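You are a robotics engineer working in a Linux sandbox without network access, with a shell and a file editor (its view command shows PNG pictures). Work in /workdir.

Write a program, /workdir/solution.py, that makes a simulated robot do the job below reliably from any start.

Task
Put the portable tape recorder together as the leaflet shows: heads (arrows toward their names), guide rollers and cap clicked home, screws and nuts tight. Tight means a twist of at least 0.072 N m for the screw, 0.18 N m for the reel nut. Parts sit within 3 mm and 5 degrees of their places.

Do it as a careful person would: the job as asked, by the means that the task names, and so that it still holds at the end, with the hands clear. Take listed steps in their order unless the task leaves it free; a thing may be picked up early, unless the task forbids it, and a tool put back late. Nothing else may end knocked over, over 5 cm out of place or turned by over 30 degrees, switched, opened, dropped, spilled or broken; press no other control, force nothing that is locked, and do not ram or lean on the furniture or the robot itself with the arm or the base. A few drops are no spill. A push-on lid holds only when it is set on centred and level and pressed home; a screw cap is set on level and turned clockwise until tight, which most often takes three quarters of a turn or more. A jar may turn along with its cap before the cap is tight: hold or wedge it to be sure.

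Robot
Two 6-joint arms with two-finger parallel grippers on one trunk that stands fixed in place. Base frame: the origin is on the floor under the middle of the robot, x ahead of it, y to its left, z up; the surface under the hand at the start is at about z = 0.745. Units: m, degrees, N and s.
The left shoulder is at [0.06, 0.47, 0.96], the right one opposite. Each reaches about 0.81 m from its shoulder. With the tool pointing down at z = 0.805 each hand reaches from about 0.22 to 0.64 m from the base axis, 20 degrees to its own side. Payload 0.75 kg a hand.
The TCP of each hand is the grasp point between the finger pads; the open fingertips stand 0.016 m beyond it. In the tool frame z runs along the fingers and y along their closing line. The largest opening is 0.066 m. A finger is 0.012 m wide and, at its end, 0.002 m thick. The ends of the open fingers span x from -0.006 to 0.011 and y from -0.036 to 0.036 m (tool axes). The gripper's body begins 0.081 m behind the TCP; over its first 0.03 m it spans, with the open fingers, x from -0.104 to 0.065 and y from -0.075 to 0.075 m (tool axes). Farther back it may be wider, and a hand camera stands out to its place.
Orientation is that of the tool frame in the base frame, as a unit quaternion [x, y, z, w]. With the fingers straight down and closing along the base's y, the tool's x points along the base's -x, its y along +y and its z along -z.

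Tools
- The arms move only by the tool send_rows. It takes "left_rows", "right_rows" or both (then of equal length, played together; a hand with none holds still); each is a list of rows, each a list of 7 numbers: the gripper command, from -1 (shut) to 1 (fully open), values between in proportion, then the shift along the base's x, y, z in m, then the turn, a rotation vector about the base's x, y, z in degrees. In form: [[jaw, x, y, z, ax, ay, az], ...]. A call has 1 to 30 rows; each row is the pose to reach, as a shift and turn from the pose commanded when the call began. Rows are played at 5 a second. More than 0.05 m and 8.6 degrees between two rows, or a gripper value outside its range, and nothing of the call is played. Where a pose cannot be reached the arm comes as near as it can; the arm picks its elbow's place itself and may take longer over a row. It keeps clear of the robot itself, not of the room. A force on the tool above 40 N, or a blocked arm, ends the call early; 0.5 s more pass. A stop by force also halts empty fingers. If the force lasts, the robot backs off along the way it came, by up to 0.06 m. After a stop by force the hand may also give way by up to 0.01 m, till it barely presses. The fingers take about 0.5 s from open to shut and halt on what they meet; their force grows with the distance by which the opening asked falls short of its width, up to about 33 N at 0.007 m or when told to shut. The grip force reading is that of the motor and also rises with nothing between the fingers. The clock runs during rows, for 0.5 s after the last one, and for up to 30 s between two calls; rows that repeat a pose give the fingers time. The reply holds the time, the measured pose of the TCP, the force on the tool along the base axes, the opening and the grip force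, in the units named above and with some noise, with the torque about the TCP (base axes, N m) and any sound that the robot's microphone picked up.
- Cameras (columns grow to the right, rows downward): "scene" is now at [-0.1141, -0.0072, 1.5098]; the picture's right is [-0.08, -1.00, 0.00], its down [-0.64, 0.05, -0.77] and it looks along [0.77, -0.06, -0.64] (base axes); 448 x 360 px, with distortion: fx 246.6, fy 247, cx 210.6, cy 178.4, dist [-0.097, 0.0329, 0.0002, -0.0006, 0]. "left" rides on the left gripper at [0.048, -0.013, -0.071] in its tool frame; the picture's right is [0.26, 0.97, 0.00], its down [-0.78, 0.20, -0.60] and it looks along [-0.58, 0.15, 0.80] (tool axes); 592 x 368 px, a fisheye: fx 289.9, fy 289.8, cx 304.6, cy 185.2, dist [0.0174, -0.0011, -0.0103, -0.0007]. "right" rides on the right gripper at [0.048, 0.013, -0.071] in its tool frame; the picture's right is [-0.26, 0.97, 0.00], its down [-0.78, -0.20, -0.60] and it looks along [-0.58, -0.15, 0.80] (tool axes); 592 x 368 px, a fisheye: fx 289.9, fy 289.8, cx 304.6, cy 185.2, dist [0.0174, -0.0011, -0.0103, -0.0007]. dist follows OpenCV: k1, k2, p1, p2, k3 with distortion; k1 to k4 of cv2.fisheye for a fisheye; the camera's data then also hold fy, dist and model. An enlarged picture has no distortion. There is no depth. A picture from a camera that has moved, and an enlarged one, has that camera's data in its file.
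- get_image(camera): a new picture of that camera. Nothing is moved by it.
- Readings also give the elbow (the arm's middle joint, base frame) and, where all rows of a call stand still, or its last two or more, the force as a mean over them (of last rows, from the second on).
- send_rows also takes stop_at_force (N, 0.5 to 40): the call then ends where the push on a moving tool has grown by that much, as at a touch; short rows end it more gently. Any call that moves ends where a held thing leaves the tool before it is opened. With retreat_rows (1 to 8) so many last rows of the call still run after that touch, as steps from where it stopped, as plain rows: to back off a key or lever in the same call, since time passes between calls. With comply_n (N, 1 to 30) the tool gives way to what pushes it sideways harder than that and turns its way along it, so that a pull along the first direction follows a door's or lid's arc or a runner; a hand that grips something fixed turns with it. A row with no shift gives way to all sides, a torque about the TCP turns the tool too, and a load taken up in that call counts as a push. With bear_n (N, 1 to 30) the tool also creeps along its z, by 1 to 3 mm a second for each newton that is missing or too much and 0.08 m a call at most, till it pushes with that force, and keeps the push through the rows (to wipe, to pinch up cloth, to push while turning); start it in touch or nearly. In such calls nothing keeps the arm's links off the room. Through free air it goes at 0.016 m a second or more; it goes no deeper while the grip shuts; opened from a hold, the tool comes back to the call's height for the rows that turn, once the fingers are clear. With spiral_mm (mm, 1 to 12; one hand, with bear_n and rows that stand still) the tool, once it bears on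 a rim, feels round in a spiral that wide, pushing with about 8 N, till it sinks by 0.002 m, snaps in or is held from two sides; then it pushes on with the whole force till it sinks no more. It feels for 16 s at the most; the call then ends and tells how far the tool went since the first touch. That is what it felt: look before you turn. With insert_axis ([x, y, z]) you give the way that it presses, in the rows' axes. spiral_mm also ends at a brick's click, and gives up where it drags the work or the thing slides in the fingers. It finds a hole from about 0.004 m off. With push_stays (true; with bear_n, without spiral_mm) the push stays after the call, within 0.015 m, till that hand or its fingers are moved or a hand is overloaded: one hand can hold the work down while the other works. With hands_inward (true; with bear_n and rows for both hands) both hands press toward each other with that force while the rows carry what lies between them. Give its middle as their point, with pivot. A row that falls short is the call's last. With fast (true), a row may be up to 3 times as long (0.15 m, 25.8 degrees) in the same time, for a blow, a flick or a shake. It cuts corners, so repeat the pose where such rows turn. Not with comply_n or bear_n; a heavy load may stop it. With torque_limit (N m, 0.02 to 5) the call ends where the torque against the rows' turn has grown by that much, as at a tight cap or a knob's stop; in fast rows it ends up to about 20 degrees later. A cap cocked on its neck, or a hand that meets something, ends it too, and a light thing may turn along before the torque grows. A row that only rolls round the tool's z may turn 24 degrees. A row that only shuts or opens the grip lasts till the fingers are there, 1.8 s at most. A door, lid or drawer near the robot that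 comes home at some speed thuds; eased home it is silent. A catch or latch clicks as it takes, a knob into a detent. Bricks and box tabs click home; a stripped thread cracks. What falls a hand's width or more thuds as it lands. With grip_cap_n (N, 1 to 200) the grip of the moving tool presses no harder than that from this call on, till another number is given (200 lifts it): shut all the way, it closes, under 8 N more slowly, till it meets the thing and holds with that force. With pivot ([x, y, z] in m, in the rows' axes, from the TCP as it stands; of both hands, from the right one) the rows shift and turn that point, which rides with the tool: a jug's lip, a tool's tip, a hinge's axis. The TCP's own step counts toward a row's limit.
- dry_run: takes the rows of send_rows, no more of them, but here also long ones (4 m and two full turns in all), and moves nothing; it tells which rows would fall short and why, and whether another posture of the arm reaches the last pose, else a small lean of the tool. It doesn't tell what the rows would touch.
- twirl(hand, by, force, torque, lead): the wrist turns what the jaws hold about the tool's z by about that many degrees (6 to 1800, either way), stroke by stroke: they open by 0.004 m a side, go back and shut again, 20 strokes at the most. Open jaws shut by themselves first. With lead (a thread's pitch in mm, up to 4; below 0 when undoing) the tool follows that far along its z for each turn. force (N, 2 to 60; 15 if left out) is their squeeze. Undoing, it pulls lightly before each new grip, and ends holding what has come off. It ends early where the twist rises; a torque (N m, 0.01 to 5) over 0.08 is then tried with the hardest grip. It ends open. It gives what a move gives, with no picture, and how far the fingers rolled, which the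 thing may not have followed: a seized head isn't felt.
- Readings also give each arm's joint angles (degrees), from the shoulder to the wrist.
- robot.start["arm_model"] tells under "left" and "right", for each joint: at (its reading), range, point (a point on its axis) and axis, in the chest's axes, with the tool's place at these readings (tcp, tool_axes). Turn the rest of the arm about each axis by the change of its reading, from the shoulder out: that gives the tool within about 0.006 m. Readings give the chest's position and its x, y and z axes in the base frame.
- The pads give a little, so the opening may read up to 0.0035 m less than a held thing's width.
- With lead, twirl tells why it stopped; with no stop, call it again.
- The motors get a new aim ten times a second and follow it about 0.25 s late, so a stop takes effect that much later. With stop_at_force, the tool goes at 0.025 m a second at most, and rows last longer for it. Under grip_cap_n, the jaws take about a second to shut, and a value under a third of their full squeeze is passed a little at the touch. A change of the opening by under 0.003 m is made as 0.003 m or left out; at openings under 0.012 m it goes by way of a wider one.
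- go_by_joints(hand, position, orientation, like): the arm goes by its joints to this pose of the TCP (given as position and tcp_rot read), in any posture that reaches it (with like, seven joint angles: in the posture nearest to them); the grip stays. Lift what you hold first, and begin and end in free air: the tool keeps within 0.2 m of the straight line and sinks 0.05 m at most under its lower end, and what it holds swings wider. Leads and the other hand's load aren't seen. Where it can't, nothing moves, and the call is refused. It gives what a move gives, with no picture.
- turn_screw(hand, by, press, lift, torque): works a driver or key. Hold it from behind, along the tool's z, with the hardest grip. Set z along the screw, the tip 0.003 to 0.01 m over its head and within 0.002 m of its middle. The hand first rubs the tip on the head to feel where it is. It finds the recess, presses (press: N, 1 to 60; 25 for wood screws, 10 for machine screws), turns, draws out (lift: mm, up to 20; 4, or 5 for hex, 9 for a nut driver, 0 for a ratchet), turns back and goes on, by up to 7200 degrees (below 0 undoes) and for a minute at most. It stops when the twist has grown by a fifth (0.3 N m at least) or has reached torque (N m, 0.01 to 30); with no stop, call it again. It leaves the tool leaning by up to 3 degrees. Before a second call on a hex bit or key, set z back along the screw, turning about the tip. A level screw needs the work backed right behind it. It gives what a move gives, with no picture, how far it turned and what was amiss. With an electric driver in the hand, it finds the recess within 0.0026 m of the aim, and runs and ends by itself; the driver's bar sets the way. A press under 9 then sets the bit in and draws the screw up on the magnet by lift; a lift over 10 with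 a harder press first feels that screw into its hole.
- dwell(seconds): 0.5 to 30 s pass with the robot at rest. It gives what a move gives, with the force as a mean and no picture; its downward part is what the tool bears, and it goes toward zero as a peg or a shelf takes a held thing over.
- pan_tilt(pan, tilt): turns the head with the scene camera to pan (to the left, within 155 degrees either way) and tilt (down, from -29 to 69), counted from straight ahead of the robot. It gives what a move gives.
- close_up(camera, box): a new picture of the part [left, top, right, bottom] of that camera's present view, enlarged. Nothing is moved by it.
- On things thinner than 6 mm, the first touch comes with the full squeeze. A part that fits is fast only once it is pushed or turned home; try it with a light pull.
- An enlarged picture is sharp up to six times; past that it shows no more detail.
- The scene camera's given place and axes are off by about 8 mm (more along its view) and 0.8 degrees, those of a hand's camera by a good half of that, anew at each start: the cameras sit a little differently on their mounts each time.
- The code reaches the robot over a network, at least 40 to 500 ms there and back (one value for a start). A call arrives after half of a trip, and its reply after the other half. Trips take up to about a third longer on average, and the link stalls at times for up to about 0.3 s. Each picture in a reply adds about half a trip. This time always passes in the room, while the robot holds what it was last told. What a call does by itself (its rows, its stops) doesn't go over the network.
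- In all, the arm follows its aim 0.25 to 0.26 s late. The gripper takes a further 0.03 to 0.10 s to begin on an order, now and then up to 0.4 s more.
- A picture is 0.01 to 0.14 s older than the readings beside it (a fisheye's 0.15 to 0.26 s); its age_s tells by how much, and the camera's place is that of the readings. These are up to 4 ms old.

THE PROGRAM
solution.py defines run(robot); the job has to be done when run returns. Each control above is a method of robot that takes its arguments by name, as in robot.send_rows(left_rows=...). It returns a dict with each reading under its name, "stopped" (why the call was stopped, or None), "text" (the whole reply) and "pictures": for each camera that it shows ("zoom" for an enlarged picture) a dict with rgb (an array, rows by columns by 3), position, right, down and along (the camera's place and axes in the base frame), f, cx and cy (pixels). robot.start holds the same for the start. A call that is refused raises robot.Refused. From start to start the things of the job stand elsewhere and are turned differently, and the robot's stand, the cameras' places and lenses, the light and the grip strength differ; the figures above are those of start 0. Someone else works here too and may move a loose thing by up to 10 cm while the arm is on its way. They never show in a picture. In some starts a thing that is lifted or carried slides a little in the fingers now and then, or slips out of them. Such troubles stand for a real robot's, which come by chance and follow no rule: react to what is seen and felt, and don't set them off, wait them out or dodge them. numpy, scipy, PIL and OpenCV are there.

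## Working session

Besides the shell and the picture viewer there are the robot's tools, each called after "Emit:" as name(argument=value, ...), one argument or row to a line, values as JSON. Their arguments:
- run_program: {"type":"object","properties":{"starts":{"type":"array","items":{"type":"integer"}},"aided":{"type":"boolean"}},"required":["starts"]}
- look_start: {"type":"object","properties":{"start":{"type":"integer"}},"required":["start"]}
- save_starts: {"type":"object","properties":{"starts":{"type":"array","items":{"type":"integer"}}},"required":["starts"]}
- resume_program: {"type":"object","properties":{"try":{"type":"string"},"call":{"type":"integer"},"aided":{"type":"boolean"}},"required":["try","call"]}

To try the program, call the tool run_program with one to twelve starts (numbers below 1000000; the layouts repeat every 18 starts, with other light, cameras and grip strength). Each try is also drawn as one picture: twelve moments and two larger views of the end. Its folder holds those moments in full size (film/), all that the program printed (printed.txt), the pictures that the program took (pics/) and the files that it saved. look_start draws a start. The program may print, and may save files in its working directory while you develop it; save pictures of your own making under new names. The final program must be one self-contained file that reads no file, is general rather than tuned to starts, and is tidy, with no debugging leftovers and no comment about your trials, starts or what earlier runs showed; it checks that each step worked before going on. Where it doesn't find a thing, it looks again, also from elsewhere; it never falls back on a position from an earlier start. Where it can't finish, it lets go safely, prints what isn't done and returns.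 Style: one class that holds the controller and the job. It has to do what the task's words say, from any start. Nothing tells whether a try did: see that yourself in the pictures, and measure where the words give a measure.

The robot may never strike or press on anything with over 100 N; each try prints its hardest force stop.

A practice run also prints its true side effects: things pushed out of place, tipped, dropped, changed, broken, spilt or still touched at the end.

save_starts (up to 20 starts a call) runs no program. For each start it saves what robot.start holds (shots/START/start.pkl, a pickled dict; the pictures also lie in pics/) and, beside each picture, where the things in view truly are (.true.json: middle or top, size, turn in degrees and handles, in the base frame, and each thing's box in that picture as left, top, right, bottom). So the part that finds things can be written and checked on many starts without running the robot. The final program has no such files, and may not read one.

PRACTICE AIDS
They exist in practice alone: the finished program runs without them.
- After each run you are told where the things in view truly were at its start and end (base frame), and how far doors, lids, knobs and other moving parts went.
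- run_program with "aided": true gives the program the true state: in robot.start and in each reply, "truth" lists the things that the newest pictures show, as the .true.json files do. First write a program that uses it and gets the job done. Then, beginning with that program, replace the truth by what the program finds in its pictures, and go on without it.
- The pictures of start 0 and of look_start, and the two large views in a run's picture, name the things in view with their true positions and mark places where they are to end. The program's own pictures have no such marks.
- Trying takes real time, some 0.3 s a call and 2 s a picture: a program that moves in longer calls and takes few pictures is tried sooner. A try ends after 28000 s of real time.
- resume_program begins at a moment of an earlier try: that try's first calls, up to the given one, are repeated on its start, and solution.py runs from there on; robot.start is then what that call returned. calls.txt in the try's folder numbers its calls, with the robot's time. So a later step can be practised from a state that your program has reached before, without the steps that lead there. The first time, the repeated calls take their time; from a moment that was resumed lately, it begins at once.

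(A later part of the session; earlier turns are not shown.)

```bash
cd /workdir; ls; wc -l dev/src/*.py; cat dev/src/a_geom.py dev/src/b_shapes.py
```

```text
dev
pics
runs
shots
solution.py
start0
  165 dev/src/a_geom.py
  268 dev/src/b_shapes.py
  417 dev/src/c_vision.py
  138 dev/src/d_plan.py
  547 dev/src/e_robot.py
  313 dev/src/f_job.py
 1848 total
"""Assembles the portable tape recorder with two arms, guided by models fitted to the cameras' pictures.

Poses are 4 x 4 matrices in metres. Shapes are written in millimetres, angles in degrees; joint angles are radians.
"""
import itertools
from collections import Counter
from contextlib import suppress
from types import SimpleNamespace

import cv2
import numpy as np
from scipy import fft
from scipy.optimize import lsq_linear
from scipy.spatial import ConvexHull
from scipy.spatial.transform import Rotation

MM = 1e-3
TABLE = 0.745
DECK = 69.5 * MM
TRUNK_FRONT, TRUNK_TOP = 0.183, 0.865
MAP_CORNER, MAP_SIZE = np.array([0.1, -0.75]), (850, 1500)
HANDS = ("left", "right")


# ---------------------------------------------------------------- poses

def frame(axes=np.eye(3), origin=(0, 0, 0)):
    pose = np.eye(4)
    pose[:3, :3], pose[:3, 3] = axes, origin
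    return pose


def shift(x=0, y=0, z=0):
    """A translation in millimetres."""
    return frame(origin=np.array([x, y, z], float) * MM)


def turn(axis, degrees):
    """Rotations about "x", "y" or "z", one for each angle given."""
    angle = np.radians(degrees)
    i, j = {"x": (1, 2), "y": (2, 0), "z": (0, 1)}[axis]
    pose = np.broadcast_to(np.eye(4), np.shape(angle) + (4, 4)).copy()
    pose[..., i, i] = pose[..., j, j] = np.cos(angle)
    pose[..., j, i], pose[..., i, j] = np.sin(angle), -np.sin(angle)
    return pose


def inv(pose):
    return np.linalg.inv(pose)


def carry(pose, points):
    return np.asarray(points) @ pose[:3, :3].T + pose[:3, 3]


def unit(vectors):
    vectors = np.asarray(vectors, float)
    return vectors / np.maximum(np.linalg.norm(vectors, axis=-1, keepdims=True), 1e-12)


def rotvec(axes):
    return Rotation.from_matrix(axes).as_rotvec()


def nudged(pose, step):
    """The pose after a shift and a turn (six numbers) in its own frame."""
    return pose @ frame(Rotation.from_rotvec(step[3:]).as_matrix(), step[:3])


def apart(pose, other):
    """The step that nudges one pose into the other."""
    between = inv(pose) @ other
    return np.r_[between[:3, 3], rotvec(between[:3, :3])]


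def spread(millimetres, degrees):
    """The covariance of a step."""
    return np.diag(np.r_[np.ones(3) * millimetres * MM, np.radians(np.ones(3) * degrees)] ** 2)


def seen_from(pose, covariance):
    """A covariance of steps in one frame, restated in the frame in which that one has the given pose."""
    lever = np.zeros((6, 6))
    lever[:3, :3] = lever[3:, 3:] = pose[:3, :3]
    lever[:3, 3:] = np.cross(pose[:3, 3], pose[:3, :3].T).T
    return lever @ covariance @ lever.T


def yaw_of(pose):
    return np.degrees(np.arctan2(pose[..., 1, 0], pose[..., 0, 0]))


def tilt_of(pose):
    return np.degrees(np.arccos(np.clip(pose[..., 2, 2], -1, 1)))


def wrapped(degrees, period=360):
    return (degrees + period / 2) % period - period / 2


def righted(pose):
    """The pose with its z turned straight up the shortest way."""
    axis = unit(np.cross(pose[:3, 2], (0, 0, 1))) * np.radians(tilt_of(pose))
    return frame(Rotation.from_rotvec(axis).as_matrix() @ pose[:3, :3], pose[:3, 3])


def swung(pose, centre, degrees):
    """The pose turned about the vertical through a point."""
    return frame(origin=centre) @ turn("z", degrees) @ frame(origin=-np.asarray(centre)) @ pose


def leaning(azimuth, tilt):
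    """A tool that points down and leans toward the azimuth; with a positive tilt its camera is underneath."""
    return turn("z", azimuth) @ turn("y", 180 - np.asarray(tilt))


# ---------------------------------------------------------------- arms

SHOULDER = {"left": np.array([0.06, 0.47, 0.96]), "right": np.array([0.06, -0.47, 0.96])}
UPPER_ARM, FOREARM, WRIST = np.hypot(0.3, 0.06), 0.3, 0.1998
ELBOW_SET = np.arctan2(0.06, 0.3)


def tool_at(hand, joints):
    """Forward kinematics: waist, shoulder, elbow, forearm roll, wrist pitch, wrist roll."""
    waist, shoulder, elbow, roll, pitch, spin = np.degrees(joints).T
    base = turn("z", waist)
    upper = base @ turn("y", shoulder + np.degrees(ELBOW_SET))
    fore = base @ turn("y", shoulder + elbow)
    tool = fore @ turn("z", roll) @ turn("y", pitch) @ turn("z", spin)
    links = UPPER_ARM * upper[..., :3, 2] + FOREARM * fore[..., :3, 2] + WRIST * tool[..., :3, 2]
    tool[..., :3, 3] = SHOULDER[hand] + links
    return tool


def wrist_of(hand, tool):
    return tool[..., :3, 3] - WRIST * tool[..., :3, 2] - SHOULDER[hand]


def joints_for(hand, tool):
    """Inverse kinematics with the elbow up; a pose too far away gets the stretched arm."""
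    wrist = wrist_of(hand, tool)
    far = np.linalg.norm(wrist, axis=-1).clip(0.05, UPPER_ARM + FOREARM - 1e-5)
    waist = np.arctan2(wrist[..., 1], wrist[..., 0])
    slope = np.arctan2(np.hypot(wrist[..., 0], wrist[..., 1]), wrist[..., 2])
    upper = slope - np.arccos((UPPER_ARM ** 2 + far ** 2 - FOREARM ** 2) / (2 * UPPER_ARM * far))
    fore = slope + np.arccos((FOREARM ** 2 + far ** 2 - UPPER_ARM ** 2) / (2 * FOREARM * far))
    rest = turn("y", -np.degrees(fore)) @ turn("z", -np.degrees(waist)) @ tool
    return np.stack([waist, upper - ELBOW_SET, fore - upper + ELBOW_SET, np.arctan2(rest[..., 1, 2], rest[..., 0, 2]),
                     np.arccos(rest[..., 2, 2].clip(-1, 1)), np.arctan2(rest[..., 2, 1], -rest[..., 2, 0])], -1)


def ramp(value, easy, limit):
    """A cost that grows from 0 at the easy value to 1 at the limit and is infinite past it."""
    share = np.maximum((value - easy) / (limit - easy), 0)
    return np.where(share > 1, np.inf, share ** 2)


def strain(hand, tool):
    """How awkward tool poses are for an arm; infinite where it cannot take them."""
    wrist = wrist_of(hand, tool)
    _, _, _, roll, pitch, spin = np.moveaxis(np.degrees(joints_for(hand, tool)), -1, 0)
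    return (2 * ramp(np.linalg.norm(wrist, axis=-1), 0.55, 0.598) + ramp(np.hypot(wrist[..., 0], wrist[..., 1]), 0.28, 0.19)
            + ramp(wrist[..., 0], 0.1, 0.0) + ramp(abs(roll), 40, 150) + ramp(pitch, 40, 15) + ramp(pitch, 90, 106)
            + ramp(abs(spin), 60, 166) / 2)


# ---------------------------------------------------------------- shapes
# A shape is a list of pieces. A piece has edges to look for (rows of two ends, the normals of the two faces that meet
# there, and whether the edge is sharp), or it is a convex lump that hides things, or a painted patch.

def piece(points, edges=np.zeros((0, 13)), planes=None, paint=None, facing=None):
    return [SimpleNamespace(points=points, edges=edges, planes=planes, paint=paint, facing=facing)]


def disc(radius, x=0, y=0, corners=24):
    angle = np.arange(corners) * 2 * np.pi / corners
    return np.c_[x + radius * np.cos(angle), y + radius * np.sin(angle)]


def oblong(x0, x1, y0, y1):
    return np.array([[x0, y0], [x1, y0], [x1, y1], [x0, y1]], float)


def level(outline, z):
    return np.c_[outline, np.full(len(outline), float(z))] * MM


def lump(points, paint=None):
    return piece(points, planes=np.unique(ConvexHull(points).equations.round(6), axis=0), paint=paint)


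def core(radius, z0, z1, paint=None, x=0, y=0):
    """The inside of a turned body: it hides and is painted, but has no edges of its own."""
    ring = disc(radius - 0.1, x, y, 32 if radius > 20 else 16)
    return lump(np.vstack([level(ring, z0), level(ring, z1)]), paint)


def mark(outline, z, paint=None):
    """A closed line on a face that looks up."""
    ring = level(outline, z)
    up = np.tile((0., 0., 1.), (len(ring), 1))
    return piece(ring, np.c_[ring, np.roll(ring, -1, 0), up, up, up[:, 2]], paint=paint, facing=up[0])


def loft(low, high, paint=None, rims=(True, True), creases=True):
    """The convex body between two level rings of corners that run anticlockwise."""
    next_low, next_high, one = np.roll(low, -1, 0), np.roll(high, -1, 0), np.ones((len(low), 1))
    side = unit(np.cross(next_low - low, high - low))
    before = np.roll(side, 1, 0)
    edges = [np.c_[low, high, side, before, creases & ((side * before).sum(1) < 0.8)]]
    if rims[0]:
        edges.append(np.c_[low, next_low, side, one * (0, 0, -1), one * creases])
    if rims[1]:
        edges.append(np.c_[high, next_high, side, one * (0, 0, 1), one * creases])
    body = lump(np.vstack([low, high]), paint)
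    body[0].edges = np.vstack(edges)
    return body


def prism(outline, z0, z1, paint=None, **options):
    return loft(level(outline, z0), level(outline, z1), paint, **options)


def lathe(profile, x=0, y=0):
    """The edges of a turned surface. Its profile (radius, z) has the material on its left; its ends are not edges."""
    profile = np.array(profile, float)
    corners = int(np.clip(12 * np.sqrt(profile[:, 0].max()), 20, 96))
    angle, one = (np.arange(corners) + 0.5) * 2 * np.pi / corners, np.ones((corners, 1))
    steps = unit(np.diff(profile, axis=0))
    faces = [np.c_[dz * np.cos(angle), dz * np.sin(angle), -dr * one] for dr, dz in steps]
    rings = [level(disc(radius, x, y, corners), z) for radius, z in profile]
    edges = [np.c_[rings[i], np.roll(rings[i], -1, 0), faces[i - 1], faces[i], one] for i in range(1, len(steps))]
    edges += [np.c_[rings[i], rings[i + 1], faces[i], np.roll(faces[i], 1, 0), 0 * one]
              for i in range(len(steps)) if steps[i, 1] > 0.1]
    return piece(np.vstack(rings), np.vstack(edges))


def placed(shape, pose):
    axes, moved = pose[:3, :3], []
    for old in shape:
        edges, planes = old.edges, old.planes
        edges = np.c_[carry(pose, edges[:, :3]), carry(pose, edges[:, 3:6]),
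                      edges[:, 6:9] @ axes.T, edges[:, 9:12] @ axes.T, edges[:, 12]]
        if planes is not None:
            normals = planes[:, :3] @ axes.T
            planes = np.c_[normals, planes[:, 3] - normals @ pose[:3, 3]]
        moved += piece(carry(pose, old.points), edges, planes, old.paint, None if old.facing is None else axes @ old.facing)
    return moved


def lumps(shape):
    return [each for each in shape if each.planes is not None]


def corners_of(shape):
    return np.vstack([each.points for each in lumps(shape)])


def barrel(radius, z0, z1):
    return [(0, z0), (radius - 0.8, z0), (radius, z0 + 0.8), (radius, z1 - 0.8), (radius - 0.8, z1)]


def bore(radius, top):
    return [(radius + 0.8, top), (radius, top - 0.8), (radius, top - 5)]


def pin(radius, z0, z1, x, y):
    return (lathe([(radius, z0), (radius, z1 - 1), (radius - 1, z1), (0, z1)], x, y)
            + core(radius, z0, z1 - 0.9, None, x, y))


def head_shape(paint):
    half = np.array([(1.5, -8.8), (4, -8.5), (6.4, -7.6), (8.3, -6), (9, -3.3), (9, 8.8)])
    body = prism(np.r_[half, half[::-1] * (-1, 1)], 0, 18, paint) + prism(oblong(-2, 2, -9, -8), 5.2, 13.2)
    peg = lathe([(0, -7.8), (2, -7.8), (3.87, -6.1), (3.87, 0)]) + core(3.87, -6.2, 0, "white") + core(2, -7.7, -6, "white")
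    return body + peg + mark([(0, -7.3), (5, 1.8), (-5, 1.8)], 18.6, "red")


def cover_shape():
    holes = mark(disc(3.15, -64), 34) + mark(disc(3.15, 64), 34)
    walls = prism(oblong(-75, -72, -16.5, 16.5), 0, 34, "dark") + prism(oblong(72, 75, -16.5, 16.5), 0, 34, "dark")
    for wall in walls:
        wall.edges = wall.edges[np.minimum(wall.edges[:, 2], wall.edges[:, 5]) < 30 * MM]
    top = prism(oblong(-75, 75, -16.5, 16.5), 31, 34, "dark", rims=(False, True))
    back = prism(oblong(-75, 75, 14, 16.5), 0, 31, "dark", rims=(True, False))
    return top + walls + back + holes


def reel_shape():
    shape = lathe([(9, 11)] + bore(4.3, 11)) + core(63.5, 9.8, 10.1, "steel") + core(22, 0.1, 10)
    for z in (1.3, 11):
        shape += lathe([(55, z - 1.3), (63.5, z - 1.3), (63.5, z), (55, z)])
    outer, inner = np.radians(np.linspace(15.75, 104.25, 12)), np.radians(np.linspace(91.5, 28.5, 8))
    window = mark(np.r_[np.c_[np.cos(outer), np.sin(outer)] * 55, np.c_[np.cos(inner), np.sin(inner)] * 21.2], 11, "gap")
    return shape + [each for angle in (0, 120, 240) for each in placed(window, turn("z", angle))]


def guide_shape():
    profile = barrel(12.5, 0, 18)
    profile[3:3] = [(12.5, 2.1), (10.4, 2.8), (10.4, 15.2), (12.5, 15.9)]
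    return (lathe(profile + bore(3.2, 18))
            + core(12.5, 0.9, 2, "white") + core(10.4, 1, 17, "white") + core(12.5, 16, 17.1, "white"))


def screw_shape():
    return (lathe([(0, 0), (1.65, 0), (2.5, 0.85), (2.5, 15), (4.5, 15), (4.5, 19.5), (4, 20), (0, 20)])
            + core(2.5, 0.3, 15, "steel") + core(4.5, 15, 19.6, "steel"))


def pinch_roller_shape():
    return (lathe(barrel(14, 2, 14) + [(8.3, 14), (7.5, 13.2)]) + lathe(barrel(7.5, 13, 16)[2:] + bore(3.3, 16))
            + core(14, 2.5, 13.3, "dark") + core(7.5, 0, 15.1) + mark(disc(7.5), 15.2, "gold") + mark(disc(3.3), 15.2, "dark"))


def recorder_shape():
    """In the recorder's frame: the middle of the deck, x to the right and y to the back."""
    shape = mark(oblong(-148, 148, -103, 103), 0, "deck")
    shape += lump(np.vstack([level(oblong(-150, 150, -105, 105), z) for z in (-69.5, -2.5)]
                            + [level(oblong(-148, 148, -103, 103), 0)]), "dark")
    shape += lump(np.vstack([level(oblong(-50, 115, -117, -105), z) for z in (-46, -22)]))
    shape += prism(oblong(-89, 53, -73, -47), 0, 8, "dark")
    for side in (-1, 1):
        shape += lathe([(3.9, 0), (3.9, 23.5), (0, 23.5)], 72 * side, 42) + core(3.9, 0, 23.4, None, 72 * side, 42)
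        shape += pin(2.6, 23.5, 36.5, 72 * side, 42) + pin(2.92, 0, 17.3, 126 * side, -50)
        shape += mark(disc(2.87, 140.4 * side, 95), 0) + mark(disc(2.87, 140.4 * side, -95), 0)
    shape += pin(2.92, 0, 22, 85, -57) + pin(2.92, 0, 24, 85, -81)
    for x in (-52, -18, 16):
        shape += mark(disc(4.07, x, -60), 8)
    for x in (-82, 46):
        shape += lathe([(6.5, 8), (6.5, 30.7), (0, 30.7)], x, -60) + core(6.5, 8, 30.6, None, x, -60)
        shape += mark(disc(2.45, x, -60), 30.7)
    shape += lump(np.vstack([level(oblong(-70, 34, -93, -81), z) for z in (-1, 0.05)]))
    for x0, x1 in ((-69, -35), (-35, -1.4), (-1.4, 33)):
        shape += mark(oblong(x0, x1, -91.6, -82.1), 0)
    return shape


def finger_rings(gap, side, z, margin=0.0):
    """A finger's cross-section (mm) at a height z of the tool frame; its tip is at z = 16."""
    back = 16 - z
    inner, outer = gap / 2 + 0.094 * back - margin, gap / 2 + 1.57 + 0.443 * back + margin
    return oblong(-2.08 - 0.358 * back - margin, 7.9 + 0.19 * back + margin, *sorted((side * inner, side * outer)))


def fingers_shape(gap, length=38, margin=0.0):
    return [each for side in (-1, 1) for each in loft(
        level(finger_rings(gap, side, 16 - length, margin), 16 - length),
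        level(finger_rings(gap, side, 16, margin), 16 + margin), rims=(False, True), creases=False)]


def hand_points(gap):
    """Points all over the hand in the tool frame: those near the fingertips, and the rest."""
    def rim(ring, z, count):
        return np.vstack([level(np.linspace(a, b, count, endpoint=False), z) for a, b in zip(ring, np.roll(ring, -1, 0))])

    tips = [rim(finger_rings(gap, side, z), z, 2 + (z < 10)) for side in (-1, 1) for z in (16, 12, 8, 3, -3, -10)]
    rest = [rim(finger_rings(gap, side, z), z, 3) for side in (-1, 1) for z in (-20, -32, -44, -56)]
    rest += [rim(oblong(-20, 20, -75, 75), z, 8) for z in (-81, -100)]
    rest += [rim(oblong(46, 65, -22, 22), z, 3) for z in (-73, -92)]
    rest += [rim(oblong(x - 10, x, -22, 22), z, 3) for x, z in ((-95, -96), (-75, -104), (-55, -113), (-104, -117))]
    rest += [rim(oblong(-32, 32, -32, 32), z, 2) for z in (-130, -170, -210)]
    return np.vstack(tips), np.vstack(rest)


# ---------------------------------------------------------------- parts
# A part's frame lies on its axis, with z up as it is fitted. The fingers take it across `width` at the height `grip`
# and may reach `room` past that. It leads with its end at `lead`, and is the same after a turn by `period`.

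def kind(shape, width=0, grip=0, room=6, bite=9, period=10, lead=0, rests=((0, 0),), perches=(), usual=1, sides=(0,),
         offset=0, scale=None):
    corners = corners_of(shape)
    middle = np.array([0, 0, (corners[:, 2].min() + corners[:, 2].max()) / 2])

    def lying(tilt, side):
        pose = turn("y", tilt) @ turn("z", side) @ frame(origin=-middle)
        return frame(origin=(0, 0, -carry(pose, corners)[:, 2].min())) @ pose

    radius = np.linalg.norm(corners - middle, axis=1).max()
    holds = np.array([turn("z", side) @ shift(0, offset, grip) @ turn("z", flip) for side in sides for flip in (0, 180)])
    return SimpleNamespace(shape=shape, width=width, room=room, bite=bite, period=period, lead=lead, holds=holds,
                           rests=[lying(*each) for each in rests], perches=[lying(*each) for each in perches], usual=usual,
                           middle=middle, radius=radius, scale=scale or radius / MM)


UPRIGHT, LYING, INVERTED = (0, 0), (90, 0), (180, 0)
HEAD = dict(width=18, grip=8.5, room=7, bite=2, period=360, lead=-8, rests=(LYING, (90, 180), (90, -90), INVERTED),
            perches=((90, 90), (116, 0), (116, 180)), usual=2, sides=(0, 90))
KINDS = {
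    "erase head": kind(head_shape("dark"), **HEAD),
    "record head": kind(head_shape("silver"), **HEAD),
    "playback head": kind(head_shape("gold"), **HEAD),
    "head cover": kind(cover_shape(), 33, 32, period=360, scale=35),
    "screw": kind(screw_shape(), 9, 17.5, 3.3, rests=((81, 0),), perches=(INVERTED,), scale=7),
    "capstan sleeve": kind(lathe(barrel(7, 0, 20) + bore(3.3, 20)) + core(7, 0.5, 19.1, "gold")
                           + mark(disc(3.3), 19.2, "dark"), 14, 14, perches=(LYING,)),
    "pinch roller": kind(pinch_roller_shape(), 28, 9, perches=(LYING,)),
    "roller cap": kind(lathe(barrel(9, 0, 12) + [(0, 12)]) + core(9, 0.5, 11.3, "blue"), 18, 8, perches=(LYING, INVERTED)),
    "guide roller": kind(guide_shape(), 25, 14, 7, perches=(LYING,)),
    "reel table": kind(lathe(barrel(27, 0, 14) + bore(4.3, 14)) + core(27, 0.5, 13.1, "dark"), 54, 9, 7),
    "empty reel": kind(reel_shape(), 8.5, 9, 7, period=120, sides=(-30,), offset=59.25),
    "reel nut": kind(lathe([(0, 5), (13.1, 5), (13.1, 15)] + bore(3.3, 15)) + core(13.1, 5, 14.8, "red")
                     + core(7, 0, 5, "red"), 26.5, 10.5, 7, perches=(LYING, INVERTED)),
}
CLUTTER = {
    "block": kind(prism(oblong(-100, 100, -18, 18), 0, 10, "gold"), period=180, scale=35),
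    "screwdriver": kind(placed(lathe([(3, -115), (3, -10), (12, -10), (16, 50), (15, 85), (0, 90)]) + core(3, -115, -10, "steel")
                               + core(14, -10, 15, "red") + core(16, 15, 75, "dark") + core(15, 75, 90, "red"), turn("y", 90)),
                        period=360, scale=30),
}
THINGS = {**KINDS, **CLUTTER}
RECORDER = kind(recorder_shape(), period=360, scale=120)
DECK_TOP = prism(oblong(-148, 148, -103, 103), -1, 0)


def seat(name, x, y, z, mouth, rest=0, task="set", pitch=0, through=None):
    """A part's place in the recorder's frame, the height at which it meets its pin or hole, and how far above its
    place it stops until it is pressed or screwed home."""
    return SimpleNamespace(name=name, pose=shift(x, y, z), clear=mouth - z - KINDS[name].lead, rest=rest, task=task, pitch=pitch,
                           through=through)


LEAFLET = [
    [seat(name, x, -60, 8, 8, 6.5, "click") for name, x in (("erase head", -52), ("record head", -18), ("playback head", 16))],
    [seat("head cover", -18, -60, 0, 31)],
    [seat("screw", x, -60, 19, 34, 5, "screw", 0.8, "head cover") for x in (-82, 46)],
    [seat("capstan sleeve", 85, -57, 0, 22), seat("pinch roller", 85, -81, 0, 24), seat("roller cap", 85, -81, 16, 24, 4, "click")],
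    [seat("guide roller", x, -50, 0, 17.3, 5, "click") for x in (-126, 126)],
    [seat("reel table", x, 42, 0, 36.5) for x in (-72, 72)],
    [seat("empty reel", x, 42, 14, 36.5) for x in (-72, 72)],
    [seat("reel nut", x, 42, 25, 36.5, 5.5, "screw", 1) for x in (-72, 72)],
]
SEATS = [each for step in LEAFLET for each in step]
```

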